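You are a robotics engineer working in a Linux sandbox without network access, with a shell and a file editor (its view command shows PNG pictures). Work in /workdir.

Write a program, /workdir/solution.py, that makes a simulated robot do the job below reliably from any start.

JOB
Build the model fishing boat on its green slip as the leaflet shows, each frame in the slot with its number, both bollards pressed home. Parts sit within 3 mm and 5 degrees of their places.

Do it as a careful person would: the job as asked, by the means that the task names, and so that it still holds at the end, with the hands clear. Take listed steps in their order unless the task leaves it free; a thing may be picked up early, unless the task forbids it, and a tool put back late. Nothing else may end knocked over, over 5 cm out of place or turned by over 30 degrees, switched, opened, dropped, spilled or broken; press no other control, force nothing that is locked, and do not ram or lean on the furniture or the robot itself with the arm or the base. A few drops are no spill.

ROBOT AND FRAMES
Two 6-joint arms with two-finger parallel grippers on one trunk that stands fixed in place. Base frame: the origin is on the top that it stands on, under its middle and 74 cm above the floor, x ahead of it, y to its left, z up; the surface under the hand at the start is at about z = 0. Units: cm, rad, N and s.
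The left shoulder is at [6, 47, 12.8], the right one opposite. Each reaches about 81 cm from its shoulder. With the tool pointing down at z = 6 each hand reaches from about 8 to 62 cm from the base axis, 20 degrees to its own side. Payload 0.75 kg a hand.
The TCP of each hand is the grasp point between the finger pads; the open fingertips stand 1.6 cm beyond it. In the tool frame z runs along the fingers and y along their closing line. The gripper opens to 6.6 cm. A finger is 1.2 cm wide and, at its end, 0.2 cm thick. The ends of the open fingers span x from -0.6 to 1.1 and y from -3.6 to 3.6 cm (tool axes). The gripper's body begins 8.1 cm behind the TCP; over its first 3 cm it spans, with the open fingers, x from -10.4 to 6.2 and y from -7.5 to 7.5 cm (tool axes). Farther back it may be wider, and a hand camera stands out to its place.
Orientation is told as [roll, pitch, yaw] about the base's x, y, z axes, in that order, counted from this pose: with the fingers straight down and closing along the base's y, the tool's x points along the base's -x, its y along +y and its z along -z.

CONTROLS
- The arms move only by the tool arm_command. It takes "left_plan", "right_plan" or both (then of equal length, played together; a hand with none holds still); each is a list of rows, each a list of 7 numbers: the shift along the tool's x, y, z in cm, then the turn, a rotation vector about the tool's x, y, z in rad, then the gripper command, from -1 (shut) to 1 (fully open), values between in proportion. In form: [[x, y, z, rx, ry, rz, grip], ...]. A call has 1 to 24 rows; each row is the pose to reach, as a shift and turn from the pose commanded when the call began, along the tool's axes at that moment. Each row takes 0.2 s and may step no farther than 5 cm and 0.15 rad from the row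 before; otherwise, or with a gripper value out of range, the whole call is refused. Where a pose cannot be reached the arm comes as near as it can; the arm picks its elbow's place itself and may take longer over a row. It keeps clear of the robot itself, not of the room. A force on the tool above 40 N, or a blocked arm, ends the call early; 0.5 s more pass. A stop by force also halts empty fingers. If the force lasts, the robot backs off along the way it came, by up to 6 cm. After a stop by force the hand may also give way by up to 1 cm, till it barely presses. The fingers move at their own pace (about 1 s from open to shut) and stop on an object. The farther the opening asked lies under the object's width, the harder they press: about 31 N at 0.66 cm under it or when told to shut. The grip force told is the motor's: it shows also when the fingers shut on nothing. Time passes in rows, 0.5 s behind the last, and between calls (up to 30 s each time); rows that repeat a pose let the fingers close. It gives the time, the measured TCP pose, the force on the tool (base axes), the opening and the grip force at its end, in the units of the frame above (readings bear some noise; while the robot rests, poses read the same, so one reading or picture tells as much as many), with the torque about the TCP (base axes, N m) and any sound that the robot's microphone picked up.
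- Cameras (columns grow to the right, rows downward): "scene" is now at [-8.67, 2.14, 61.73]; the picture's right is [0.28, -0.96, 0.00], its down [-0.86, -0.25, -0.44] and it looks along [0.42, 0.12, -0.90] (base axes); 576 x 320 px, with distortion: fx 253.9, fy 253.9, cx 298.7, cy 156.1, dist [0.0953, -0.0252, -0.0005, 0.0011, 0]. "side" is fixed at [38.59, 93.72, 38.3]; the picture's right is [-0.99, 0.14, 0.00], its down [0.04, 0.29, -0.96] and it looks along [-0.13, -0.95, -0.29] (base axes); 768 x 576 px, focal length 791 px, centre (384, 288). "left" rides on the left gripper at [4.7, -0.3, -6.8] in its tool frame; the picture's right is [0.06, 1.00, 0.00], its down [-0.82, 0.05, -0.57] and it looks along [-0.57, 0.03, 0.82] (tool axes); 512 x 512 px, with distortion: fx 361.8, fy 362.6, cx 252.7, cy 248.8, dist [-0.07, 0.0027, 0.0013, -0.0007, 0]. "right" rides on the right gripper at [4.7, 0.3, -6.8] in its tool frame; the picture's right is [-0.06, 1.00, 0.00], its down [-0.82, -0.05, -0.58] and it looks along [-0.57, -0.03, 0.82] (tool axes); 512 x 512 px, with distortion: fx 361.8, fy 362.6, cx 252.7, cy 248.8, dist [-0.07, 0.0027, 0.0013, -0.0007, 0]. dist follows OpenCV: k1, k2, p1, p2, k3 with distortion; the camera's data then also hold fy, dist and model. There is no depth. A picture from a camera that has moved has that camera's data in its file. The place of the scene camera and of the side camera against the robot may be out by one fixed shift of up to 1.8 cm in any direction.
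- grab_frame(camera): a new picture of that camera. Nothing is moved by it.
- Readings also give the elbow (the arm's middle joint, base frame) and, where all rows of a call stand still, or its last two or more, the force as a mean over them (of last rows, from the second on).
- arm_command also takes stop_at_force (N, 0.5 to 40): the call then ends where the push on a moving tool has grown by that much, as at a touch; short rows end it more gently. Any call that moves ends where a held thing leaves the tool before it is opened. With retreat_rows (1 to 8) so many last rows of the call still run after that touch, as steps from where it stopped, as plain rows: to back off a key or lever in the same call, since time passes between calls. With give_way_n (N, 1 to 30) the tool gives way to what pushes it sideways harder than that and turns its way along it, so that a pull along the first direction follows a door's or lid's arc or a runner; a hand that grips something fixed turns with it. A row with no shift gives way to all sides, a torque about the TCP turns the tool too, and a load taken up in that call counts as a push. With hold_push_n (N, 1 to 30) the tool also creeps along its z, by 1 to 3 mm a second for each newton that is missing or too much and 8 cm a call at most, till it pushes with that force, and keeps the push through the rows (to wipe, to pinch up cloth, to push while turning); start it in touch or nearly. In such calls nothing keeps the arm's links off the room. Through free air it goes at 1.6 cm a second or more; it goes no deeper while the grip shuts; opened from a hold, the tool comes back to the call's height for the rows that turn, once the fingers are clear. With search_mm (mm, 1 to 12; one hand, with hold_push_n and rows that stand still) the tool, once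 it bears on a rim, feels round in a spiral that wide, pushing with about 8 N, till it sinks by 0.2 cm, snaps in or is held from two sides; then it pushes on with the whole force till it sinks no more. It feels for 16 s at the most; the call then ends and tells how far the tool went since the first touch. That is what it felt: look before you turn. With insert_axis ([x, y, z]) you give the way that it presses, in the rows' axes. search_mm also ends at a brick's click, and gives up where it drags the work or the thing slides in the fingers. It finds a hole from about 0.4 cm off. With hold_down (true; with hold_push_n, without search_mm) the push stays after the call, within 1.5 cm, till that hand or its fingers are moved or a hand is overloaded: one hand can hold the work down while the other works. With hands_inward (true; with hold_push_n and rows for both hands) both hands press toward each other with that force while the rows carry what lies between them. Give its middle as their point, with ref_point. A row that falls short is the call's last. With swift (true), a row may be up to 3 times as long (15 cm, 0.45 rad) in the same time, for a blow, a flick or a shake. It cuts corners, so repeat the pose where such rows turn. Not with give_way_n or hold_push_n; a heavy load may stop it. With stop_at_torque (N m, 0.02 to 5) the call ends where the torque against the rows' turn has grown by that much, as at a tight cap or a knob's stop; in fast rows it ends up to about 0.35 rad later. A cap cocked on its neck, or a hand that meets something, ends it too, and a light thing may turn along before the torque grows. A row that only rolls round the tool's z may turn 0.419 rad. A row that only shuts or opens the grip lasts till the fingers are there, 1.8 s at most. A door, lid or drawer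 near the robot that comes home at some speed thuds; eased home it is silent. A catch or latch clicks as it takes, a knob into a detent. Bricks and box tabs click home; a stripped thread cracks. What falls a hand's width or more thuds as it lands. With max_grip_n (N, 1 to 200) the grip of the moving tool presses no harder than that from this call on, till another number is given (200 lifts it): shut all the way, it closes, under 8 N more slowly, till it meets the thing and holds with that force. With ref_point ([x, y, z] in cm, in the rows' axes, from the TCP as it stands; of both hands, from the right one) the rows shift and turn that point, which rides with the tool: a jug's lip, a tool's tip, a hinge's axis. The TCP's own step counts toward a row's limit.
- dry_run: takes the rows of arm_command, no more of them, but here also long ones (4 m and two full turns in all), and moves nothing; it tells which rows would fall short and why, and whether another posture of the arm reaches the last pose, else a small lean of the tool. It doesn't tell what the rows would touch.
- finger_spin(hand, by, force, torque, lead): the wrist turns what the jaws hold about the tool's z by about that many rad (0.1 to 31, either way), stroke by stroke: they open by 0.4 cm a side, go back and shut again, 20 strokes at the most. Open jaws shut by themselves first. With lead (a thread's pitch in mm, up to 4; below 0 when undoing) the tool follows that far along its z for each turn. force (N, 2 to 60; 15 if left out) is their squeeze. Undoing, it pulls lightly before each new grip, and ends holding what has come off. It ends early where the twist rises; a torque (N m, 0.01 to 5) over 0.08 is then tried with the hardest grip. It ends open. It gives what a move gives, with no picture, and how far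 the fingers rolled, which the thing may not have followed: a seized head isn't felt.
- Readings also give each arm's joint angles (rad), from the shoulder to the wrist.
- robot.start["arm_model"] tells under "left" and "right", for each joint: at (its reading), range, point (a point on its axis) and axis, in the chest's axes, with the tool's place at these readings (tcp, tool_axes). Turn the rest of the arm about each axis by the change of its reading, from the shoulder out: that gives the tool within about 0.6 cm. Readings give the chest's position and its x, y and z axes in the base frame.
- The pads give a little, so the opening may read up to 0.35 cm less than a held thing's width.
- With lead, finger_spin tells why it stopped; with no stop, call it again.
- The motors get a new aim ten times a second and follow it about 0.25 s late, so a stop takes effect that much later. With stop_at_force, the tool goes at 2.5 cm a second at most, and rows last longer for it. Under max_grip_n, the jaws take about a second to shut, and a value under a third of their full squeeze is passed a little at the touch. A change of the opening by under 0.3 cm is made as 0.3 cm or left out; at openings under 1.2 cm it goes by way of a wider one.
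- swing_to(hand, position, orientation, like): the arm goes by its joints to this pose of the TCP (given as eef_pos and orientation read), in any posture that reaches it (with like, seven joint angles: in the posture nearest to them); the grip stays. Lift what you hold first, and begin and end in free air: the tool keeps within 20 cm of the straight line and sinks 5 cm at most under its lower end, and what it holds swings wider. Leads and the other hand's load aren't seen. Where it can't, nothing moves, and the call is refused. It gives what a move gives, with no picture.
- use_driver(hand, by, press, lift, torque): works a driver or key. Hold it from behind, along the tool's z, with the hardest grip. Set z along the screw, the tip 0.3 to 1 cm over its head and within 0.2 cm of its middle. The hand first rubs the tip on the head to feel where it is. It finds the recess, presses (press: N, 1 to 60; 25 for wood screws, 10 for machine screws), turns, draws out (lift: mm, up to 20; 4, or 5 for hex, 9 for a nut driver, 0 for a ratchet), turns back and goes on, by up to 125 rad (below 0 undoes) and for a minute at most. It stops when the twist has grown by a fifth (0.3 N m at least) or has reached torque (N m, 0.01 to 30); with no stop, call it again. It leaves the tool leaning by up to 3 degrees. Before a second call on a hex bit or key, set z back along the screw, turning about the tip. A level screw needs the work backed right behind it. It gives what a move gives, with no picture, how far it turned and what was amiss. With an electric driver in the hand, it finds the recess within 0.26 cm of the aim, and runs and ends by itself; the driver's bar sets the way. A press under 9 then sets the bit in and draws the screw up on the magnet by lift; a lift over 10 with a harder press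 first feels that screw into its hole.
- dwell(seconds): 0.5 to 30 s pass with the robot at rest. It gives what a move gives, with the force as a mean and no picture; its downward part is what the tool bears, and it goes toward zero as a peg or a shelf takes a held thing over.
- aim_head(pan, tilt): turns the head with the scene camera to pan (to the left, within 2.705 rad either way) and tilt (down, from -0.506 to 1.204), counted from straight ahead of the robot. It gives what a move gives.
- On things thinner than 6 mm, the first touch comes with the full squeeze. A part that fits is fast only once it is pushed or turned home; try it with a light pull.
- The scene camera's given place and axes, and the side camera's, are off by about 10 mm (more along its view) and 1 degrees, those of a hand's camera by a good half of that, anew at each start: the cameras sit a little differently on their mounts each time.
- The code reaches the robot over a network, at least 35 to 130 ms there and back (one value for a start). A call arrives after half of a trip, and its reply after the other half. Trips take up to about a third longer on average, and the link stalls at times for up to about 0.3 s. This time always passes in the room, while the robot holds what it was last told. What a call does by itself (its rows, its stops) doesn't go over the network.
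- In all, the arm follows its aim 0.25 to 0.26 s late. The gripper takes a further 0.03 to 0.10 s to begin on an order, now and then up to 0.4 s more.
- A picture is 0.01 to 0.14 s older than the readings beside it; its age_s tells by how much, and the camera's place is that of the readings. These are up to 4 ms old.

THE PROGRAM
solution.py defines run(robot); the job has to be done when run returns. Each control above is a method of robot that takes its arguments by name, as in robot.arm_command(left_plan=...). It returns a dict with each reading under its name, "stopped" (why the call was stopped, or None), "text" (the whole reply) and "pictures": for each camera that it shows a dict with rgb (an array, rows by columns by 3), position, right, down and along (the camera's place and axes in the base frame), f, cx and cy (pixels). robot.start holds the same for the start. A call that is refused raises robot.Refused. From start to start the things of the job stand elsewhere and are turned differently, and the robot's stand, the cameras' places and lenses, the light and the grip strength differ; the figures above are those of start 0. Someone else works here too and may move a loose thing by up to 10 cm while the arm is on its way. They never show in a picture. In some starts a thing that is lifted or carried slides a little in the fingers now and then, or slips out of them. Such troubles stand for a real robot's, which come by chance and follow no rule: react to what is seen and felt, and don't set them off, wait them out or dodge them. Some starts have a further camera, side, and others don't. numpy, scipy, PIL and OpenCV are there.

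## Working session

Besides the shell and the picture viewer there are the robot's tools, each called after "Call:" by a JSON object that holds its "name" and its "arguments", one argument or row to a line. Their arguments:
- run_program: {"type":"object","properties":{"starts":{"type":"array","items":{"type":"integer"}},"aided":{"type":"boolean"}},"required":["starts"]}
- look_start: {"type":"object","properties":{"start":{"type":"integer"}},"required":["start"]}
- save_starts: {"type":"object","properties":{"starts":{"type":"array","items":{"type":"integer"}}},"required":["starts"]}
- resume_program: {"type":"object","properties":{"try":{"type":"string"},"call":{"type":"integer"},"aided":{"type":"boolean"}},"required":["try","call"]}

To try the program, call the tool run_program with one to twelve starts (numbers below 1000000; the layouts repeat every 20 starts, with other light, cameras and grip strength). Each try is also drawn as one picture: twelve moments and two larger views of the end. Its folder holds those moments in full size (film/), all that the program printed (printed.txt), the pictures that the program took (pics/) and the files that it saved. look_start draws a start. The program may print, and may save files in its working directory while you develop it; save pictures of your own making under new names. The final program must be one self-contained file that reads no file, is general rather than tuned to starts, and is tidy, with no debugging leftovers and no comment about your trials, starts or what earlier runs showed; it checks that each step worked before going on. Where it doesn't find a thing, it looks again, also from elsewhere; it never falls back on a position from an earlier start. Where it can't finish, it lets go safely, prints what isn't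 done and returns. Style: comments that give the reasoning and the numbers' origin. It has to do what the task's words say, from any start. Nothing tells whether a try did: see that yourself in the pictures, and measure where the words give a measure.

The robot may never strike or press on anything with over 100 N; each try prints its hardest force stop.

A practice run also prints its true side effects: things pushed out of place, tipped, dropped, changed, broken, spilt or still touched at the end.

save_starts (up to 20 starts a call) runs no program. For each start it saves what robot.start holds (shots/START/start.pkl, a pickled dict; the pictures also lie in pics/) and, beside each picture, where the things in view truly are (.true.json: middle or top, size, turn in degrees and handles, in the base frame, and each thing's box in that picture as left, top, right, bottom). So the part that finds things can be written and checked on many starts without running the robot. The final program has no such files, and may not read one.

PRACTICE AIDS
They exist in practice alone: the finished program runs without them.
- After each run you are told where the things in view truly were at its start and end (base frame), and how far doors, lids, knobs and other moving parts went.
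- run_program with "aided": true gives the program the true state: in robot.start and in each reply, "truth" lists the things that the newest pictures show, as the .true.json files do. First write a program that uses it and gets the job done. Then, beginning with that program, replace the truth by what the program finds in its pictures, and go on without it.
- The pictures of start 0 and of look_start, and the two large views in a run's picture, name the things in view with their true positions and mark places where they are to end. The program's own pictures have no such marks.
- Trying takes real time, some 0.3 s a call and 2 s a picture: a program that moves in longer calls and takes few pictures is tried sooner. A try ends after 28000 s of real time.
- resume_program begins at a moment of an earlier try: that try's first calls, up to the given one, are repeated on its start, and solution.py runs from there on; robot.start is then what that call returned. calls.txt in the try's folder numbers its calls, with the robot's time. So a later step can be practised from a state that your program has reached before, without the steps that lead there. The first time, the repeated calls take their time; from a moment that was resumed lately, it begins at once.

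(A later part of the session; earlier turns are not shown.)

```bash
cd /workdir && cat src/arm.py src/scout.py
```

```text
from room import *

# ---- Moving the arms ----

SOME_JOINTS = np.arange(1, 64)[:, None] >> np.arange(6) & 1          # every choice of one or more joints


class Trouble(Exception):
    """A step did not go as planned."""


class Arm:
    """Drives one arm by its joint angles, since that is where sag and friction act."""

    # From moves in free air (rad): how far each joint hangs under its full load, and trails when it has moved.
    SAG = np.array([0, -0.027, -0.008, -0.012, -0.010, 0])
    DRAG = np.array([0.004, 0.009, 0.006, 0.0025, 0.002, 0.004])
    STIFFNESS = 25000                  # N cm for each rad by which the shoulder or the elbow is held back

    def __init__(self, robot, belief, hand):
        self.robot, self.belief, self.hand = robot, belief, hand
        self.aim, self.grip, self.reply = belief.q[hand], 1.0, robot.start
        self.trim, self.pull = np.zeros(6), np.zeros(6)

    def note(self, reply):
        self.reply = reply
        for hand in HANDS:
            self.belief.read(hand, joints(reply, hand), reply[hand + '_width'])

    def aims(self, way):
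        """The commands that lead the joints from where they are along these true angles."""
        way = np.array(way)
        moves = np.diff(np.vstack([self.belief.angles(self.hand), way]), axis=0)
        self.pull, aims = np.zeros(6), []
        for q, move in zip(way, moves):
            self.pull = (self.pull + move / 0.004).clip(-1, 1)
            q = q - self.belief.error(self.hand, q)
            aims.append(q + self.SAG * Belief.load(self.hand, q) + self.DRAG * self.pull + self.trim)
        return aims

    def swing(self, q):
        """Goes to these joint readings by an absolute command, so that the commanded pose is known afterwards."""
        T = fk(self.hand, q)
        turn = Rot.from_matrix(T[:3, :3] @ np.diag([-1.0, 1, -1])).as_euler('xyz')
        self.note(self.robot.swing_to(hand=self.hand, position=T[:3, 3].tolist(), orientation=turn.tolist(),
                                      like=np.insert(q, 2, 0).tolist()))
        self.aim, self.pull = q, np.zeros(6)

    def settle(self):
        """Commands the arm to stay where it is. After a stop or a search, its commanded pose may be 2 cm from there."""
        q = self.aim = self.belief.q[self.hand]
        self.swing(q + self.SAG * Belief.load(self.hand, q) + self.trim)

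    def play(self, aims, **options):
        """Plays one row for each aim."""
        for k in range(0, len(aims), 24):
            T = fk(self.hand, self.aim)
            rows = [difference(T, fk(self.hand, q)).tolist() + [self.grip] for q in aims[k:k + 24]]
            self.note(self.robot.arm_command(**{self.hand + '_plan': rows}, **options))
            self.aim = aims[k + len(rows) - 1]
            q = self.belief.q[self.hand]
            if self.reply['stopped'] or np.linalg.norm((self.aim - q) * LEVER) > 6:
                debug('STOP', self.aim.round(2), q.round(2), [l for l in self.reply.get('text', '').split('\n') if not l.startswith(('left_', 'right_', 'chest', 'head'))])
                why, self.trim = self.reply['stopped'] or 'it cannot go on', np.zeros(6)
                self.settle()
                raise Trouble(f'the {self.hand} arm stopped short: {why}')

    def follow(self, way, step):
        """Moves along a close chain of true joint angles, by about step (cm) a row, easing in and out."""
        chain = np.array([self.aim] + self.aims(way))
        T = fk(self.hand, chain)
        length = np.maximum(np.linalg.norm(np.diff(T[:, :3, 3], axis=0), axis=1) / step,
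                            np.linalg.norm(rotvec(inv(T[:-1]) @ T[1:]), axis=1) / min(0.05 * step, 0.12))
        length = np.r_[0, np.cumsum(length + 1e-9)]
        count = int(length[-1]) + 3
        pace = np.minimum(np.minimum(np.arange(1, count + 1), np.arange(count, 0, -1)), 2)
        at = np.cumsum(pace) / pace.sum() * length[-1]
        self.play(list(np.column_stack([np.interp(at, length, column) for column in chain.T])))

    def line(self, T):
        """True joint angles along the straight line from where the tool is to T."""
        start = self.belief.tool(self.hand)
        step = difference(start, T)
        count = int(np.linalg.norm(step * (1, 1, 1, 10, 10, 10)) / 0.3) + 1
        way = self.belief.solve(self.hand, np.array([start @ nudge(step * (k + 1) / count) for k in range(count)]))
        if np.abs(np.diff(np.vstack([self.belief.angles(self.hand), way]), axis=0)).max() > 0.3:
            raise Trouble(f'the {self.hand} arm cannot go straight there')
        return way

    def slide(self, T, step=0.6, learn=True):
        """A straight move. In free air, what it misses by goes into the next command."""
        way = self.line(T)
        moved = np.abs(way[-1] - self.belief.angles(self.hand)) > 0.004
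        self.follow(way, step)
        if learn:
            self.trim += (0.6 * np.where(moved, 1, 0.5) * (way[-1] - self.belief.angles(self.hand))).clip(-0.006, 0.006)

    def inch(self, step):
        """Turns some joints a little. The others are eased to the middle of their dead bands, where they stick."""
        pull, self.pull = self.pull, np.sign(step)
        aim = self.aim + self.DRAG * (self.pull - pull) * (1, 1, 1, 0, 0, 1)
        count = int(np.linalg.norm(step * LEVER) / 0.25) + 1
        # The wrist follows a small turn only with the next shift of the tool, so the shoulder rocks in its dead band.
        rock = np.eye(6)[1] * 0.006 * (-self.pull[1] or 1)
        self.play([aim + step * (k + 1) / count for k in range(count)] + [aim + step + rock, aim + step])

    def levers(self, point):
        """How a point that rides with the tool moves for a radian of each joint."""
        twists = adjoint(self.belief.value['stand']) @ joint_twists(self.hand, self.belief.angles(self.hand))
        return twists[:3] - skew(point) @ twists[3:]

    def align(self, points, goals, near):
        """Brings points of the tool's frame to within near of their goals sideways, and 4 times that in height.

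        A joint sticks and slips, and lands about 2 mrad off; so each try turns only the joints that are worth it."""
        weights = np.array([1, 1, 0.25])
        for _ in range(15):
            P = apply(self.belief.tool(self.hand), points)
            miss = (goals - P) * weights
            if np.linalg.norm(miss, axis=1).max() < near:
                break
            J = np.concatenate([self.levers(p) * weights[:, None] for p in P] + [2 * np.eye(6)]) * SOME_JOINTS[:, None]
            wanted = np.r_[miss.ravel(), np.zeros(6)]
            steps = np.linalg.pinv(J) @ wanted * SOME_JOINTS
            left = np.einsum('nij,nj->ni', J, steps) - wanted
            step = steps[((left ** 2).sum(1) + (0.002 ** 2 * J ** 2).sum((1, 2))).argmin()]
            self.inch(step)

    def lower(self, point, depth):
        """Lowers a point by the shoulder alone. That is about as high as the deck, so the point goes straight down."""
        self.inch(np.eye(6)[1] * depth / -self.levers(point)[2, 1])

    def take_up(self, point):
        """Lowers a point in small steps till the shoulder follows; its dead band may swallow up to 0.7 cm."""
        height = self.belief.tool(self.hand)[2, 3]
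        for _ in range(5):
            self.lower(point, 0.15)
            if self.belief.tool(self.hand)[2, 3] < height - 0.06:
                break

    def arc(self, point, height):
        """The motion that lower undoes: the shoulder alone raises a point by this height."""
        shoulder = self.belief.value['stand'] @ links(self.hand, self.belief.angles(self.hand))[1]
        return shoulder @ pose(R=rot(EY * height / self.levers(point)[2, 1])) @ inv(shoulder)

    def push(self, point, force):
        """Adds to the force with which an upright tool presses down on a point, and adds no force sideways."""
        self.inch(-force * self.levers(point)[2] * (0, 1, 1, 0, 0, 0) / self.STIFFNESS)

    def feel(self):
        """Lets the robot feel round for the hole that a held part rests beside."""
        down = fk(self.hand, self.aim)[:3, :3].T @ -EZ
        self.note(self.robot.arm_command(**{self.hand + '_plan': [[0, 0, 0, 0, 0, 0, self.grip]] * 2},
                                         hold_push_n=4, search_mm=2.5, insert_axis=down.tolist()))
        debug('      feel', self.reply['stopped'])
        self.settle()

    def jaws(self, opening):
        grip = float(np.clip(2 * opening / WIDEST - 1, -1, 1))
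        if grip != self.grip:
            self.grip = grip
            self.play([self.aim] * 2)

    def shut(self, force):
        self.grip = -1.0
        self.play([self.aim], max_grip_n=force)
        self.play([self.aim] * 2)
from grasp import *

# ---- Looking about ----

REST = np.array([0.0, -0.45, 1.75, 0.0, 1.6, 0.0])       # hand in front of its shoulder, high up, fingers down
BEYOND_BOW = np.array([4, -30])                          # where the parts without a rack are laid out
TALLEST = 8.0                                            # no part that lies loose reaches this high


def find_slip(picture):
    """The robot's base in the board's frame, from the green slip in a picture of the scene camera; or None."""
    step = 0.4
    x, y = np.meshgrid(np.arange(5, 60, step), np.arange(-50, 50, step), indexing='ij')
    Q = apply(inv(picture.told), np.stack([x, y, np.full_like(x, 2.87)], -1))
    red, green, blue = cv2.remap(picture.blurred(2), picture.project(Q).astype(np.float32), None, cv2.INTER_LINEAR).T
    mask = ((green > red + 0.03) & (green > blue + 0.02)).T.astype(np.uint8)
    count, labels, stats, _ = cv2.connectedComponentsWithStats(cv2.morphologyEx(mask, cv2.MORPH_CLOSE, np.ones((5, 5))))
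    for k in 1 + np.argsort(-stats[1:, cv2.CC_STAT_AREA])[:3]:
        centre, size, angle = cv2.minAreaRect(np.float32([x[labels == k], y[labels == k]]).T)
        if abs(max(size) - 36) < 4 and abs(min(size) - 9.5) < 3:
            yaw = np.radians(angle + 90 * (size[0] > size[1]))
            return inv(pose((*centre, 0), rot(EZ * ((yaw + np.pi / 2) % np.pi - np.pi / 2))))
    return None


def borne_out(support, name, share=0.5):
    """Whether a picture showed enough of a body's edges, and showed them where they are believed to be."""
    return name in support and support[name][0] > share and support[name][1] >= 10


def belied(support, name):
    """Whether a picture should have shown a body clearly, and did not."""
    return name in support and support[name][0] < 0.4 and support[name][1] >= 20


class Scout:
    """Moves the hands about the table and keeps the belief true with their cameras."""

    def __init__(self, robot):
        self.robot = robot
        self.belief = Belief(np.eye(4), robot.start)
        self.arms = {hand: Arm(robot, self.belief, hand) for hand in HANDS}
        self.lens = {hand: Picture(robot.start['pictures'][hand]) for hand in HANDS}
        self.unseen = list(racked())

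    def room(self, hand, without=(), partner=None):
        """What this hand has to keep clear of; partner are the other arm's joint angles, if not the present ones."""
        b = self.belief
        parts = [(name, b.pose(name)) for name, holder in b.holder.items() if holder != hand and name not in without]
        partner = [b.angles(other(hand))] if partner is None else partner
        return Room(b, hand, parts, [(q, b.width[other(hand)]) for q in partner])

    def load(self, hand):
        name = self.belief.held(hand)
        return name and (name, self.belief.value[name])

    def travel(self, hand, q):
        b = self.belief
        corners = self.room(hand).route(b.angles(hand), q, b.width[hand], self.load(hand))
        if corners is None:
            raise Trouble(f'the {hand} arm has no free way')
        way = np.concatenate([between(a, c, 0.5)[1:] for a, c in zip(corners, corners[1:])])
        self.arms[hand].follow(way, 2.0 if b.held(hand) else 3.0)

    def rest(self, hand):
        if np.linalg.norm((self.belief.q[hand] - REST) * LEVER) > 5:
            self.travel(hand, REST)

    def free_hand(self, point):
        """The hand that is to look at a point, with its fingers out of the picture and the other arm out of its way."""
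        b = self.belief
        hand = min(HANDS, key=lambda h: (bool(b.held(h)), np.linalg.norm(apply(b.value['stand'], SHOULDER[h]) - point)))
        if np.linalg.norm(b.tool(other(hand))[:2, 3] - point[:2]) < 35 and not b.held(other(hand)):
            self.rest(other(hand))
        self.arms[hand].jaws(WIDEST)
        return hand

    def shoot(self, hand):
        self.lens[hand] = Picture(self.robot.grab_frame(camera=hand)['pictures'][hand])
        return self.belief.see(self.lens[hand], hand)

    def look(self, hand, needed=()):
        """Takes a picture in, and tells how well it bears out each body.

        A fit that belies the board, or misses one of the needed bodies, would spoil the calibration and is dropped."""
        b = self.belief
        before = dict(b.value), b.cov.copy()
        support = self.shoot(hand)
        if belied(support, 'board') and support['board'][1] > 80 or not all(borne_out(support, n, 0.65) for n in needed):
            debug('   picture dropped')
            b.value, b.cov = before
            return {}
        return support

    # Choosing where to look from

    def vantages(self, hand, points, distances, dips, partner=None):
        """Joint angles, clear of everything, that aim the camera from some random side at one of the points each."""
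        b, rng, n = self.belief, self.belief.rng, len(points)
        turn, dip = rng.uniform(-np.pi, np.pi, n), np.radians(rng.uniform(*dips, n))
        sight = np.column_stack([np.cos(turn) * np.cos(dip), np.sin(turn) * np.cos(dip), -np.sin(dip)])
        cameras = np.tile(np.eye(4), (n, 1, 1))
        cameras[:, :3, 3] = points - sight * rng.uniform(*distances, (n, 1))
        # Any roll will do. The picture's upper half is free of the fingers, so the point is put a little above the middle.
        facing = Rot.from_euler('ZYZ', np.column_stack([turn, np.pi / 2 + dip, rng.uniform(-np.pi, np.pi, n)]))
        cameras[:, :3, :3] = (facing * Rot.from_rotvec(rng.uniform(-0.35, -0.05, (n, 1)) * EX)).as_matrix()
        tools = cameras @ inv(b.value[hand + ' mount'])
        if JOINTS.keys() - b.holder.keys():
            tools = tools[(apply(tools, ARM_BALLS[6][:, :3])[..., 2].min(1) > TALLEST + 3) & (tools[:, 2, 3] > TALLEST + 2)]
        q = b.solve(hand, tools)
        q = q[slack(q - b.value[hand + ' offset']) > 0.1][:2500]
        q = q[self.room(hand, partner=partner).clearance(q, WIDEST, self.load(hand), 2.5) > 2.4]
        if len(q) < 8 and distances[1] < 45:
            return self.vantages(hand, points, (distances[0], distances[1] + 6), (dips[0], min(dips[1] + 8, 90)), partner)
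        if not len(q):
            raise Trouble(f'the {hand} hand has no place to look from')
        return q[:300]

    def viewpoint(self, hand, point, doubt, belief=None, distances=(13, 24), dips=(8, 70), partner=None):
        """Joint angles from which a picture aimed at a point leaves the least doubt."""
        b, rng = belief or self.belief, self.belief.rng
        q = self.vantages(hand, np.tile(point, (12000, 1)), distances, dips, partner)
        effort = np.linalg.norm((q - b.angles(hand)) * LEVER, axis=1)
        tried = np.argsort(effort * rng.uniform(0.3, 1, len(q)))[:30]
        return q[min(tried, key=lambda k: doubt(b.foresee(self.lens[hand], hand, q[k])) * (1 + effort[k] / 300))]

    def inspect(self, name, hand=None, distances=(15, 26), dips=(20, 80), needed=()):
        """Looks at a part from where a picture would tell most about it, even if it has shifted a little."""
        b = self.belief
        hand = hand or self.free_hand(b.middle(name))
        weights = np.r_[1, 1, 0.5, np.full(2, MESHES[name].radius / 2), MESHES[name].radius / 2 * (not is_round(name))]

        def doubt(seen):
            A = adjoint(inv(b.pose(name) @ pose(MESHES[name].centre))) @ seen.twist(name) * weights[:, None]
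            return np.sqrt(np.trace(A @ seen.cov @ A.T))

        later = b.copy()
        later.loosen(name, 0.03, 0.01)
        self.travel(hand, self.viewpoint(hand, b.middle(name), doubt, later, distances, dips))
        return self.look(hand, needed)

    # Finding

    def find_board(self):
        """Finds the board by the head's camera, and enters all that has its place on it."""
        b = self.belief
        for arm in self.arms.values():
            arm.swing(REST)
        for pan, tilt in ((0, 1.05), (0, 0.85), (0.35, 1.0), (-0.35, 1.0)):
            self.robot.aim_head(pan=pan, tilt=tilt)
            stand = find_slip(Picture(self.robot.grab_frame(camera='scene')['pictures']['scene']))
            if stand is not None:
                break
        else:
            raise Trouble('the green slip is not to be seen')
        b.value['stand'] = stand
        b.fasten('slip', 'board', np.eye(4), 0.005, 0.0005)
        b.jog(0.1)
        for name, T in racked().items():
            b.place(name, T, (0.1, 0.1, 0.01), 0.015)

    def calibrate(self):
        """Fixes each camera's seat and arm by a few pictures of the board."""
        for hand, names in (('left', ('frame 4', 'keel', 'stringer 1')), ('right', ('tall mast', 'keel'))):
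            self.rest(other(hand))
            needed = ('board', f'{hand} finger +', f'{hand} finger -')
            if not any(self.inspect('deck', hand, (30, 36), (50, 90), needed) for _ in range(6)):
                raise Trouble(f'the {hand} camera does not show the board')
            for name in names:
                support = self.inspect(name, hand, (20, 28))
                self.unseen = [part for part in self.unseen if not borne_out(support, part, 0.6)]

    def survey(self):
        """Finds the parts that have no rack, and makes sure of those that have not shown in theirs."""
        b = self.belief
        self.seek(list(JOINTS), BEYOND_BOW, 17)
        if {'bollard 1', 'bollard 2'} <= b.holder.keys() and b.middle('bollard 1')[1] > b.middle('bollard 2')[1]:
            b.swap('bollard 1', 'bollard 2')
        while self.unseen:
            self.check(self.unseen.pop())

    def check_boat(self):
        """Looks for the slip with all that is on it, farther and farther from where it was."""
        b = self.belief
        T = b.value['slip']
        for scale in (0.3, 1.5, 5):
            b.jog(scale)
            if borne_out(self.inspect('slip', None, (28, 36), (35, 80)), 'boat'):
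                return
            b.value['slip'] = T
        raise Trouble('the slip is not where it was')

    def check(self, name):
        """Looks whether a part is where it is believed to be, and seeks it if it is not."""
        b = self.belief
        T = b.pose(name)
        b.loosen(name, 0.15, 0.04)
        if not borne_out(self.inspect(name), name, 0.55) and not self.confirm(name, T, 1.5):
            self.seek([name], apply(T, MESHES[name].centre), 8)

    def confirm(self, name, T, shift=0.3):
        """Whether the part is at about T: it is sought anew in a close picture, and must then show in a second one."""
        b = self.belief
        b.forget(name)
        b.place(name, T, (shift, shift, 0.5), 0.2)
        point, far = b.middle(name), max(17, 1.7 * MESHES[name].radius)
        hand = self.free_hand(point)
        try:
            # From straight above, a part that is upside down may look the same.
            self.travel(hand, self.viewpoint(hand, point, lambda seen: np.linalg.norm(seen.doubt(name)), None,
                                             (far, far + 9), (45, 70)))
        finally:
            b.forget(name)
        self.look(hand)
        # Each way in which it may lie gets a belief of its own, and the second picture helps to choose among them.
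        rivals, scores = [], []
        for merit, T in Ground(b, self.lens[hand], hand).find(name, [(T, shift)])[:4]:
            if merit > 0.25 and np.linalg.norm(apply(T, MESHES[name].centre) - point) < 3 + 4 * shift:
                rival = b.copy()
                rival.place(name, T, 0.2, 0.1)
                rival.fit(self.lens[hand], hand)
                rivals.append((merit, rival))
        if rivals:
            b.become(rivals[0][1])
            trusted, lens = self.inspect(name, hand, (far - 3, far + 9)), self.lens[hand]
            for merit, rival in rivals if trusted else ():
                for arm in HANDS:
                    rival.read(arm, b.q[arm], b.width[arm])
                support, view = rival.see(lens, hand), rival.view(lens, hand)
                scores.append(borne_out(support, name, 0.55) and merit + support[name][0] * Colours(lens, view).share(view, name))
                debug('      rival', round(merit, 2), np.round(support.get(name, 0), 2), round(float(scores[-1]), 2), rival.middle(name).round(1), rival.pose(name)[2, :3].round(2))
        if any(scores):
            b.become(rivals[np.argmax(scores)][1])
            debug('found', name, round(max(scores), 2), b.middle(name).round(1), b.pose(name)[2, :3].round(2))
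            return True
        b.forget(name)
        debug('refuted', name, point.round(1))
        return False

    def overlook(self, odds):
        """Looks down on as much as can be of the likely places; their odds fall where it has seen the ground."""
        b, rng = self.belief, self.belief.rng
        points = PLACES[rng.choice(len(PLACES), 3000, p=odds ** 2 / (odds ** 2).sum())]
        hand = self.free_hand(points[0])
        lens = self.lens[hand]
        fingers = View(lens, b.camera(hand), [body for body in b.bodies(hand) if body[0].startswith(hand)])
        free = np.uint8(faces(fingers) < 0)

        def covered(camera, mask):
            """The places that lie near enough, and well inside the free part of a picture."""
            Q = apply(inv(camera), PLACES)
            mask = cv2.erode(mask, np.ones((13, 13)), borderValue=0)
            inside = cv2.remap(mask, np.float32(lens.project(Q) / 4)[None], None, cv2.INTER_NEAREST)[0]
            return (inside > 0) & (Q[:, 2] > 0) & (np.linalg.norm(Q, axis=1) < 1.35 * camera[2, 3])

        def worth(q):
            camera = b.value['stand'] @ fk(hand, q) @ b.value[hand + ' mount']
            return odds[covered(camera, free)].sum() / (1 + np.linalg.norm((q - b.angles(hand)) * LEVER) / 400)

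        self.travel(hand, max(self.vantages(hand, points, (28, 36), (58, 90)), key=worth))
        self.look(hand)
        ground = Ground(b, self.lens[hand], hand)
        odds[covered(ground.camera, free)] *= 0.5
        odds[covered(ground.camera, np.ascontiguousarray(ground.colours.bare[2::4, 2::4]))] *= 0.4
        return ground

    def seek(self, names, near, spread):
        """Looks over the table, from this place outward, till the parts are found."""
        b, refuted = self.belief, []
        odds = np.exp(-0.5 * (np.linalg.norm(PLACES[:, :2] - near[:2], axis=1) / spread) ** 3) + 0.002
        for count in range(30):
            missing = [name for name in names if name not in b.holder]
            if not missing:
                return
            # A part may have been refuted only for a poor view of it, so each place gets another chance later.
            if count % 6 == 5:
                refuted.clear()
            ground = self.overlook(odds)
            sightings = [(merit, name, T) for name in missing for merit, T in ground.find(name)
                         if merit > (0.15 if kind(name) == 'bollard' else 0.3)]
            # The large parts come first, since a bit of one of them may look like a small one.
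            for merit, name, T in sorted(sightings, key=lambda one: (kind(one[1]) == 'bollard', -one[0])):
                middle, eye = apply(T, MESHES[name].centre), ground.camera[:3, 3]
                taken = [apply(b.pose(part), cloud(MESHES[part], COARSE)) for part in missing if part in b.holder]
                taken += [place[None] for what, place, best in refuted if what == kind(name) and merit < best + 0.1]
                if name in b.holder or any(np.linalg.norm(np.cross(P - eye, unit(middle - eye)), axis=1).min() < 0.8 for P in taken):
                    continue
                if not self.confirm(name, T):
                    refuted.append((kind(name), middle, merit))
        debug('not found', missing)
```

```bash
cd /workdir && cat src/belief.py src/mesh.py
```

```text
import copy
from scipy.linalg import block_diag
from sight import *
from kit import *

# ---- What the robot believes ----


def weigh(S, weight, camera):
    """The weighted transpose of one body's edge samples, for least squares.

    Errors of shape and shading are shared by a body's edges, so no number of them says more than about 0.1 mm,
    0.1 degrees, and 0.3 % of its distance."""
    W, middle = S['twist'].T * weight, S['P'].mean(0)
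    depth = np.r_[0.003 * (middle - camera[:3, 3]), 0, 0, 0]
    floor = np.column_stack([adjoint(pose(middle)) * np.repeat((0.008, 0.0015), 3), depth])
    return np.linalg.solve(np.eye(6) + W @ S['twist'] @ floor @ floor.T, W)


class Belief:
    """One Kalman filter over the robot's place, the errors of its arms and cameras, and the pose of every part.

    The tools truly lie several degrees from where they are read. Fixed joint offsets, sag under gravity and the
    camera's seat explain that to about 0.5 mm; the rest is play, which is forgotten as a joint moves."""

    PLAY = np.array([0.0015, 0.0015, 0.0015, 0.002, 0.002, 0.002])

    def __init__(self, stand, start):
        self.value, self.at, self.cov = {}, {}, np.zeros((0, 0))
        self.q, self.width, self.holder, self.fast = {}, {}, {}, set()
        self.rng = np.random.default_rng(0)
        self.add('stand', stand, [1.5, 1.5, 0.1, 0.002, 0.002, 0.03])
        for hand in HANDS:
            self.q[hand], self.width[hand] = joints(start, hand), start[hand + '_width']
            mount = inv(fk(hand, self.q[hand])) @ Picture(start['pictures'][hand]).told
            self.add(hand + ' mount', mount, [0.3, 0.3, 0.6, 0.008, 0.008, 0.008])
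            self.add(hand + ' offset', np.zeros(6), [0.015, 0.015, 0.02, 0.025, 0.03, 0.03])
            self.add(hand + ' sag', np.zeros(6), [1e-4, 0.01, 0.01, 0.01, 0.01, 1e-4])
            self.add(hand + ' play', np.zeros(6), self.PLAY)
            self.add(hand + ' jaws', np.zeros(2), [0.015, 0.015])

    def add(self, name, value, sigma):
        """Enters a quantity anew, unrelated to all others."""
        if name not in self.at:
            n = len(self.cov)
            self.at[name] = slice(n, n + len(sigma))
            self.cov = np.pad(self.cov, (0, len(sigma)))
        k = self.at[name]
        self.value[name] = value
        self.cov[k], self.cov[:, k] = 0, 0
        self.cov[k, k] = np.diag(np.square(sigma))

    def place(self, name, T, shift, turn):
        """Enters a part that lies loose at about T, to within a shift and a turn in the board's axes."""
        self.holder[name] = 'board'
        self.add(name, T, np.full(6, 1e-4))
        self.loosen(name, shift, turn)

    def fasten(self, name, holder, T, shift, turn):
        """Enters a part that sits at T on another. It has only its play there, whatever a shadow may suggest."""
        self.holder[name] = holder
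        self.add(name, T, np.r_[np.broadcast_to(shift, 3), np.broadcast_to(turn, 3)])
        self.fast.add(name)

    def forget(self, name):
        for rider in [part for part, holder in self.holder.items() if holder == name]:
            self.hand_over(rider, 'board')
        self.holder.pop(name, None)
        self.fast.discard(name)

    def swap(self, one, two):
        """Two like parts trade names."""
        for table in (self.value, self.at, self.holder):
            table[one], table[two] = table[two], table[one]

    def loosen(self, name, shift, turn, frame=None):
        """A part may have shifted and turned by this much, in the given frame or else about its own middle."""
        T = self.pose(name)
        A = adjoint(inv(T) @ (pose(self.middle(name)) if frame is None else frame))
        L = A * np.r_[np.broadcast_to(shift, 3), np.broadcast_to(turn, 3)]
        self.cov[self.at[name], self.at[name]] += L @ L.T

    def slip(self, name, scale):
        """A held part may have slipped by about scale (cm), mainly along the pads."""
        pads = self.tool(self.holder[name]) @ pose(TIP)
        self.loosen(name, scale * np.array([1, 0.4, 1]), scale * np.array([0.2, 0.4, 0.2]), pads)

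    def jog(self, scale):
        """The boat may have been pushed by about scale (cm): the slip slides, and the keel rolls by up to 1.5 degrees."""
        self.loosen('slip', (scale, scale, 0), (0, 0, 0.07 * scale))
        if 'keel' in self.fast:
            self.loosen('keel', 0, EY * min(0.15 * scale, 0.015), self.pose('keel'))

    def fade(self, name, keep, sigma):
        k = self.at[name]
        keep = np.broadcast_to(keep, self.value[name].shape)
        self.value[name] = self.value[name] * keep
        self.cov[k] *= keep[:, None]
        self.cov[:, k] *= keep
        self.cov[k, k] += np.diag((1 - keep ** 2) * np.square(sigma))

    def copy(self):
        twin = copy.copy(self)
        for name in ('value', 'at', 'cov', 'q', 'width', 'holder', 'fast'):
            setattr(twin, name, getattr(self, name).copy())
        return twin

    def become(self, twin):
        vars(self).update(vars(twin.copy()))

    def read(self, hand, q, width=None):
        self.fade(hand + ' play', np.exp(-np.abs(q - self.q[hand]) / 0.03), self.PLAY)
        self.q[hand] = q
        if width is not None:
            self.fade(hand + ' jaws', np.exp(-abs(width - self.width[hand]) / 0.1), 0.015)
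            self.width[hand] = width

    def hand_over(self, name, holder):
        """From now on the part rides with this holder: a hand, the board or another part."""
        T, before = self.pose(name), self.twist(name)
        self.holder[name], self.value[name] = holder, inv(self.pose(holder)) @ T
        self.fast.discard(name)
        F = np.eye(len(self.cov))
        F[self.at[name]] = adjoint(inv(T)) @ (before - self.twist(holder))
        self.cov = F @ self.cov @ F.T

    def held(self, hand):
        return next((name for name, holder in self.holder.items() if holder == hand), None)

    # Poses in the board's frame

    @staticmethod
    def load(hand, q):
        """Gravity's torque on each joint, as a share of its greatest, for equal masses at elbow, wrist and hand."""
        frames, J = links(hand, q), joint_twists(hand, q)
        masses = ((2, frames[2][:3, 3]), (3, frames[3][:3, 3]), (6, apply(frames[6], (0, 0, -11))))
        torque = sum(-(J[2] + J[3] * p[1] - J[4] * p[0]) * (np.arange(6) < n) for n, p in masses)
        return torque / (1, 150, 70, 9, 9, 1)

    def error(self, hand, q):
        return self.value[hand + ' offset'] + self.value[hand + ' sag'] * self.load(hand, q) + self.value[hand + ' play']

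    def angles(self, hand):
        return self.q[hand] + self.error(hand, self.q[hand])

    def tool(self, hand):
        return self.value['stand'] @ fk(hand, self.angles(hand))

    def camera(self, hand):
        return self.tool(hand) @ self.value[hand + ' mount']

    def pose(self, name):
        if name in self.holder:
            return self.pose(self.holder[name]) @ self.value[name]
        return self.tool(name) if name in HANDS else np.eye(4)

    def middle(self, name):
        return apply(self.pose(name), MESHES[name].centre)

    def solve(self, hand, T):
        """The true joint angles that put the tool at T."""
        return ik(hand, inv(self.value['stand']) @ T)

    # How each pose moves with the filter's state, as a motion about the board's origin

    def tool_twist(self, hand):
        A = np.zeros((6, len(self.cov)))
        A[:, self.at['stand']] = adjoint(self.value['stand'])
        J = adjoint(self.value['stand']) @ joint_twists(hand, self.angles(hand))
        A[:, self.at[hand + ' offset']] = A[:, self.at[hand + ' play']] = J
        A[:, self.at[hand + ' sag']] = J * self.load(hand, self.q[hand])
        return A

    def twist(self, name):
        if name in self.holder:
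            A = self.twist(self.holder[name])
            A[:, self.at[name]] = adjoint(self.pose(name))
            return A
        hand = name.split()[0]
        A = self.tool_twist(hand) if hand in HANDS else np.zeros((6, len(self.cov)))
        if name.endswith('camera'):
            A[:, self.at[hand + ' mount']] = adjoint(self.camera(hand))
        elif 'finger' in name:
            A[:3, self.at[hand + ' jaws'].start + name.endswith('-')] = self.tool(hand)[:3, 1]
        return A

    def doubt(self, name, against='board', point=None):
        """Standard deviations of a part's place and turn against another body, in the board's axes."""
        point = self.middle(name) if point is None else point
        A = adjoint(pose(-np.asarray(point))) @ (self.twist(name) - self.twist(against))
        return np.sqrt(np.einsum('ij,jk,ik->i', A, self.cov, A).clip(0))

    def bodies(self, eye):
        out = [(name, MESHES[name], np.eye(4)) for name in ('table', 'leaflet', 'board')]
        out += [(name, MESHES[name], self.value['stand'] @ T) for name, T in STAND]
        out += [(name, MESHES[name], self.pose(name)) for name in self.holder]
        for hand in HANDS:
            frames = self.value['stand'] @ np.array(links(hand, self.angles(hand)))
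            for k, side in enumerate('+-'):
                y = (0.5 - k) * self.width[hand] + self.value[hand + ' jaws'][k]
                out.append((f'{hand} finger {side}', MESHES['finger ' + side], frames[6] @ pose((0, y, 0))))
            if hand != eye:
                out += [('arm', mesh, frames[link] @ T) for link, mesh, T in ARM_MESHES]
        return out

    def shift(self, base, step):
        for name, k in self.at.items():
            self.value[name] = base[name] @ nudge(step[k]) if base[name].ndim == 2 else base[name] + step[k]

    # Pictures

    def view(self, picture, hand):
        view = View(picture, self.camera(hand), self.bodies(hand))
        eye = self.twist(hand + ' camera')
        view.twists = np.array([self.twist(name) - eye for name in view.names])
        return view

    def foresee(self, picture, hand, q):
        """The belief as it would be after a picture from joint angles q that showed just what is expected."""
        twin = self.copy()
        twin.read(hand, q - self.error(hand, q))
        view = twin.view(picture, hand)
        S = view.sample(8)
        contrast = (np.abs(S['expect']).max(1) / 0.5).clip(0, 1) ** 2
        seen = np.flatnonzero(np.bincount(S['owner'], contrast, len(view.names)) > 3)
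        if len(seen):
            M = block_diag(*(weigh(pick(S, mine), 0.5 * contrast[mine], view.camera) @ S['twist'][mine]
                             for mine in S['owner'] == seen[:, None]))
            A = np.concatenate(view.twists[seen])
            AP = A @ twin.cov
            twin.cov -= AP.T @ np.linalg.solve(np.eye(len(M)) + M @ AP @ A.T, M @ AP)
        return twin

    def acquire(self, picture, hand):
        """Wide search: a step of the state that brings every doubtful body to within a pixel or two of its picture.

        First the hand's own fingers, which fix the camera's seat, then the board with all that is sure on it,
        which fixes the arm, then the other hand and each doubtful part by itself."""
        base, cov, step = dict(self.value), self.cov, np.zeros(len(self.cov))
        view = self.view(picture, hand)
        S = view.sample(8)
        parts = [name for name in view.names if name in self.holder]
        sure = [name for name in parts if self.holder[name] not in HANDS
                and (self.doubt(name) * np.repeat((1, MESHES[name].radius), 3)).max() < 0.25]
        groups = [[f'{hand} finger +', f'{hand} finger -'], ['board'] + sure]
        groups += [[name] for name in parts if name not in sure]
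        groups += [[f'{other(hand)} finger +', f'{other(hand)} finger -']]
        for group in groups:
            owners = [view.names.index(name) for name in group if name in view.names]
            mine = pick(S, np.isin(S['owner'], owners))
            if len(mine['P']) < 8:
                continue
            A = view.twists[owners[0]]
            size, ways = np.linalg.eigh(A @ cov @ A.T)
            spread = ways * np.sqrt(size.clip(1e-12))
            J = mine['twist'] @ spread / np.sqrt(len(mine['P']))
            if np.linalg.norm(J) < 1.8:
                continue
            u = search(picture, view.camera, lambda scale: view.sample_of(owners, scale), spread, self.rng)
            J = np.linalg.qr(J, mode='r')
            H, found = J @ np.linalg.solve(spread, A), J @ u
            gain = cov @ H.T @ np.linalg.inv(H @ cov @ H.T + 0.4 ** 2 * np.eye(len(H)))
            step, cov = step + gain @ found, cov - gain @ H @ cov
            self.shift(base, step)
            view = self.view(picture, hand)
            S = view.sample(8)
        self.value = base
        return step

    def see(self, picture, hand):
        """Takes a picture in. What it does not bear out is loosened and fitted again, and the better fit is kept."""
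        for arm in HANDS:
            self.fade(arm + ' play', 0.96, self.PLAY)
        prior = dict(self.value), self.cov.copy()
        support = self.fit(picture, hand)
        for scale in (1, 2.5):
            poor = [name for name, (share, count) in support.items() if share < 0.6 and count >= 15 and name not in self.fast]
            if not poor:
                break
            best = self.value, self.cov, self.seen
            self.value, self.cov = dict(prior[0]), prior[1].copy()
            for name in poor:
                arm = next((h for h in HANDS if name.startswith(h)), hand)
                if name == 'boat':
                    self.jog(0.15 * scale)
                elif self.holder.get(name) in HANDS:
                    self.slip(name, 0.2 * scale)
                elif name in self.holder:
                    # What lies on the ground may slide, but will hardly rise or tilt, whatever its shadow suggests.
                    up = 0.1 if self.holder[name] == 'board' else 1
                    self.loosen(name, 0.1 * scale * np.array([1, 1, up]), 0.025 * scale * np.array([up, up, 1]))
                elif name == 'board' or arm != hand:
                    k = self.at[arm + ' play']
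                    self.cov[k, k] += np.diag((2 * scale * self.PLAY) ** 2)
            again = self.fit(picture, hand)
            gain = sum((again[name][0] - share) * count for name, (share, count) in support.items()
                       if name in again and name != 'boat')
            if gain > 0.1 * min(support[name][1] for name in poor) + 4:
                support = again
            else:
                self.value, self.cov, self.seen = best
        # Pictures share their errors, so many of them must not add up to certainty.
        for name in support.keys() & self.holder.keys() - self.fast:
            self.loosen(name, 0.003, 0.0005)
        self.jog(0.004)
        return support

    def fit(self, picture, hand):
        """Fits everything in view to the picture's edges.

        Returns, for each body in view and for the boat as a whole, the share of its edges that the picture bears
        out, and the number of its clear ones."""
        step = self.acquire(picture, hand)
        base = dict(self.value)
        size, ways = np.linalg.eigh(self.cov)
        L = ways * np.sqrt(size.clip(1e-14))
        u = np.linalg.solve(L, step)
        for widths, least in (((3, 2.2, 1.6), 0), ((1.6, 1.2, 1, 1), 0.3)):
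            self.shift(base, L @ u)
            view, origin = self.view(picture, hand), u
            S = view.sample(4)
            where, score = edge_profiles(picture, S, int(2.5 * widths[0] + 2))
            A, owner = view.twists @ L, S['owner']
            contrast = np.where(S['unknown'], 0.5, np.abs(S['expect']).max(1)).clip(0.05, 0.5)
            clear = contrast > 0.25
            for width in widths:
                offset = (S['twist'] * (A @ (u - origin))[owner]).sum(1)
                found, weight = match(where, score, offset, width)
                weight = weight / (1 + ((found - offset) / width) ** 2)
                H, g, support = np.eye(len(u)), np.zeros(len(u)), {}
                for k, name in enumerate(view.names):
                    mine = owner == k
                    if (mine & clear).sum() < 4:
                        continue
                    # In the shade, it may be just the edges that should be faint that show.
                    share = max(np.average(weight[mine] > 0.25, weights=w[mine]) for w in (clear, contrast))
                    support[name] = share, (mine & clear).sum()
                    if support[name][0] < least:
                        continue
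                    J, W = S['twist'][mine], weigh(pick(S, mine), weight[mine] / (1.3 * width) ** 2, view.camera)
                    H += A[k].T @ W @ J @ A[k]
                    g += A[k].T @ W @ (found[mine] + J @ A[k] @ origin)
                u = np.linalg.solve(H, g)
        self.shift(base, L @ u)
        self.cov = L @ np.linalg.solve(H, L.T)
        self.seen = S, found - offset, weight
        if self.fast & support.keys():
            shares, counts = np.transpose([support[name] for name in self.fast & support.keys()])
            support['boat'] = np.average(shares, weights=counts), counts.sum()
        return support
from functools import lru_cache
import numpy as np
from kin import *

COLOURS = dict(table=(148, 116, 80), board=(200, 170, 125), ply=(225, 182, 118), deck=(250, 225, 168),
               redwood=(200, 108, 72), slip=(128, 148, 120), block=(245, 195, 135), walnut=(110, 76, 56),
               white=(248, 235, 213), glass=(56, 56, 54), roof=(209, 76, 63), hatch=(88, 125, 96),
               ochre=(205, 146, 46), black=(62, 59, 55), spar=(190, 135, 80), robot=(30, 27, 25), unknown=(0, 0, 0),
               **{'dot 1': (135, 65, 140), 'dot 2': (55, 105, 175), 'dot 3': (65, 140, 60), 'dot 4': (225, 190, 40),
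                  'dot 5': (235, 120, 30), 'dot 6': (200, 45, 30)})
PAINT = {name: i for i, name in enumerate(COLOURS)}
LOG_COLOUR = np.log(np.array(list(COLOURS.values()), float) + 12)


def ears(poly):
    left = list(range(len(poly)))
    turn = lambda a, b, c: (b[0] - a[0]) * (c[1] - a[1]) - (b[1] - a[1]) * (c[0] - a[0])
    sense = np.sign(sum(turn(poly[0], poly[i], poly[i + 1]) for i in range(1, len(poly) - 1)))
    out = []
    while len(left) > 3:
        best = None
        for k in range(len(left)):
            tri = [left[k - 1], left[k], left[(k + 1) % len(left)]]
            a, b, c = poly[tri]
            if sense * turn(a, b, c) <= 1e-7:
                continue
            rest = poly[[i for i in left if i not in tri]].T
            inside = np.min([sense * turn(a, b, rest), sense * turn(b, c, rest), sense * turn(c, a, rest)], 0) > -1e-7
            size = np.linalg.norm(a - c)
            if not inside.any() and (best is None or size < best[0]):
                best = size, k, tri
        if best is None:
            break
        out.append(best[2])
        del left[best[1]]
    return out + [left[:3]]


class Mesh:
    def __init__(self):
        self.V, self.F, self.paint, self.sure = np.zeros((0, 3)), [], [], []

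    def loft(self, loops, paint, tube=False, sure=True):
        loops = np.array(loops, float)
        m, n = loops.shape[:2]
        paints = [paint] * m if isinstance(paint, str) else paint
        F, P = [], []
        for k in range(m if tube else m - 1):
            a, b = k * n, (k + 1) % m * n
            for i in range(n):
                j = (i + 1) % n
                F += [(a + i, a + j, b + j), (a + i, b + j, b + i)]
                P += [paints[k]] * 2
        for k in () if tube else (0, m - 1):
            flat = np.delete(loops[k], np.argmin(np.ptp(loops[k], axis=0)), axis=1)
            for t in ears(flat) if k == 0 or m > 1 else []:
                F.append(tuple(k * n + i for i in (t[::-1] if k == 0 else t)))
                P.append(paints[max(k - 1, 0)])
        V, F = loops.reshape(-1, 3), np.array(F)
        if np.linalg.det(V[F]).sum() < 0:
            F = F[:, ::-1]
        self.F += list(F + len(self.V))
        self.V = np.vstack([self.V, V])
        self.paint += [PAINT[p] for p in P]
        self.sure += [sure] * len(F)
        return self

    def prism(self, outline, axis, lo, hi, paint, **kw):
        return self.loft([np.insert(np.array(outline, float), axis, h, axis=1) for h in (lo, hi)], paint, **kw)

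    def box(self, x, y, dx, dy, lo, hi, paint, **kw):
        return self.prism(rect(dx, dy) + (x, y), 2, lo, hi, paint, **kw)

    def stack(self, x, y, levels, paint, **kw):
        return self.loft([np.insert(o + (x, y), 2, z, axis=1) for o, z in levels], paint, **kw)

    def lead_in(self, x, y, dx, dy, z, paint):
        """The taper under a box that guides it into its seat."""
        return self.stack(x, y, [(rect(dx - 0.3, dy - 0.3), z - 0.2), (rect(dx, dy), z)], paint)

    def turned(self, x, y, profile, paint, **kw):
        return self.stack(x, y, [(circle(r), z) for r, z in profile], paint, **kw)

    def socket(self, x, y, outer, inner, lo, hi, paint):
        inside = 'black' if np.ptp(inner[:, 0]) < 1 and len(inner) > 4 else paint          # a narrow bore is dark
        return self.stack(x, y, [(outer, lo), (outer, hi), (inner, hi), (inner, lo)], [paint, paint, inside, paint], tube=True)

    def done(self):
        self.F, self.paint, self.sure = np.array(self.F), np.array(self.paint), np.array(self.sure)
        a, b, c = self.V[self.F].transpose(1, 0, 2)
        N = np.cross(b - a, c - a)
        self.N = N / np.linalg.norm(N, axis=1, keepdims=True).clip(1e-9)
        beside = {}
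        for f, tri in enumerate(self.F.tolist()):
            for k in range(3):
                beside.setdefault(tuple(sorted((tri[k], tri[k - 1]))), []).append(f)
        E = np.array([list(e) + f for e, f in beside.items() if len(f) == 2 and self.sure[f[0]]], int).reshape(-1, 4)
        flat = (self.N[E[:, 2]] * self.N[E[:, 3]]).sum(1)
        repainted = self.paint[E[:, 2]] != self.paint[E[:, 3]]
        keep = (flat < 0.9999) | repainted
        self.E, self.sharp = E[keep], ((flat < 0.6) | repainted)[keep]
        self.centre = (self.V.min(0) + self.V.max(0)) / 2
        self.radius = np.linalg.norm(self.V - self.centre, axis=1).max()
        return self


@lru_cache(maxsize=None)
def cloud(mesh, spacing):
    """Points about this far apart all over a mesh."""
    rows = []
    for corners in mesh.V[mesh.F]:
        k = np.linalg.norm(corners - np.roll(corners, 1, 0), axis=1).argmax()
        a, b, c = corners[k - 1], corners[k], corners[k - 2]
        base = np.linalg.norm(b - a)
        for t in np.linspace(0, 1, int(np.linalg.norm(np.cross(b - a, c - a)) / base / spacing) + 2):
            s = np.linspace(0, 1, int(base * (1 - t) / spacing) + 2)[:, None]
            rows.append((a + (b - a) * s) * (1 - t) + c * t)
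    P = np.concatenate(rows)
    return P[np.unique(np.round(P / spacing), axis=0, return_index=True)[1]]


SIDES = 16


def circle(r):
    a = np.arange(SIDES) * 2 * np.pi / SIDES
    return np.column_stack([np.cos(a), np.sin(a)]) * r * 1.01


def square(half):
    c = circle(1)
    return c / np.abs(c).max(1, keepdims=True) * half


def rect(dx, dy):
    return np.array([(1, 1), (-1, 1), (-1, -1), (1, -1)]) * (dx / 2, dy / 2)


def mirrored(half):
    return list(half) + [(-a, b) for a, b in half[::-1]]
```

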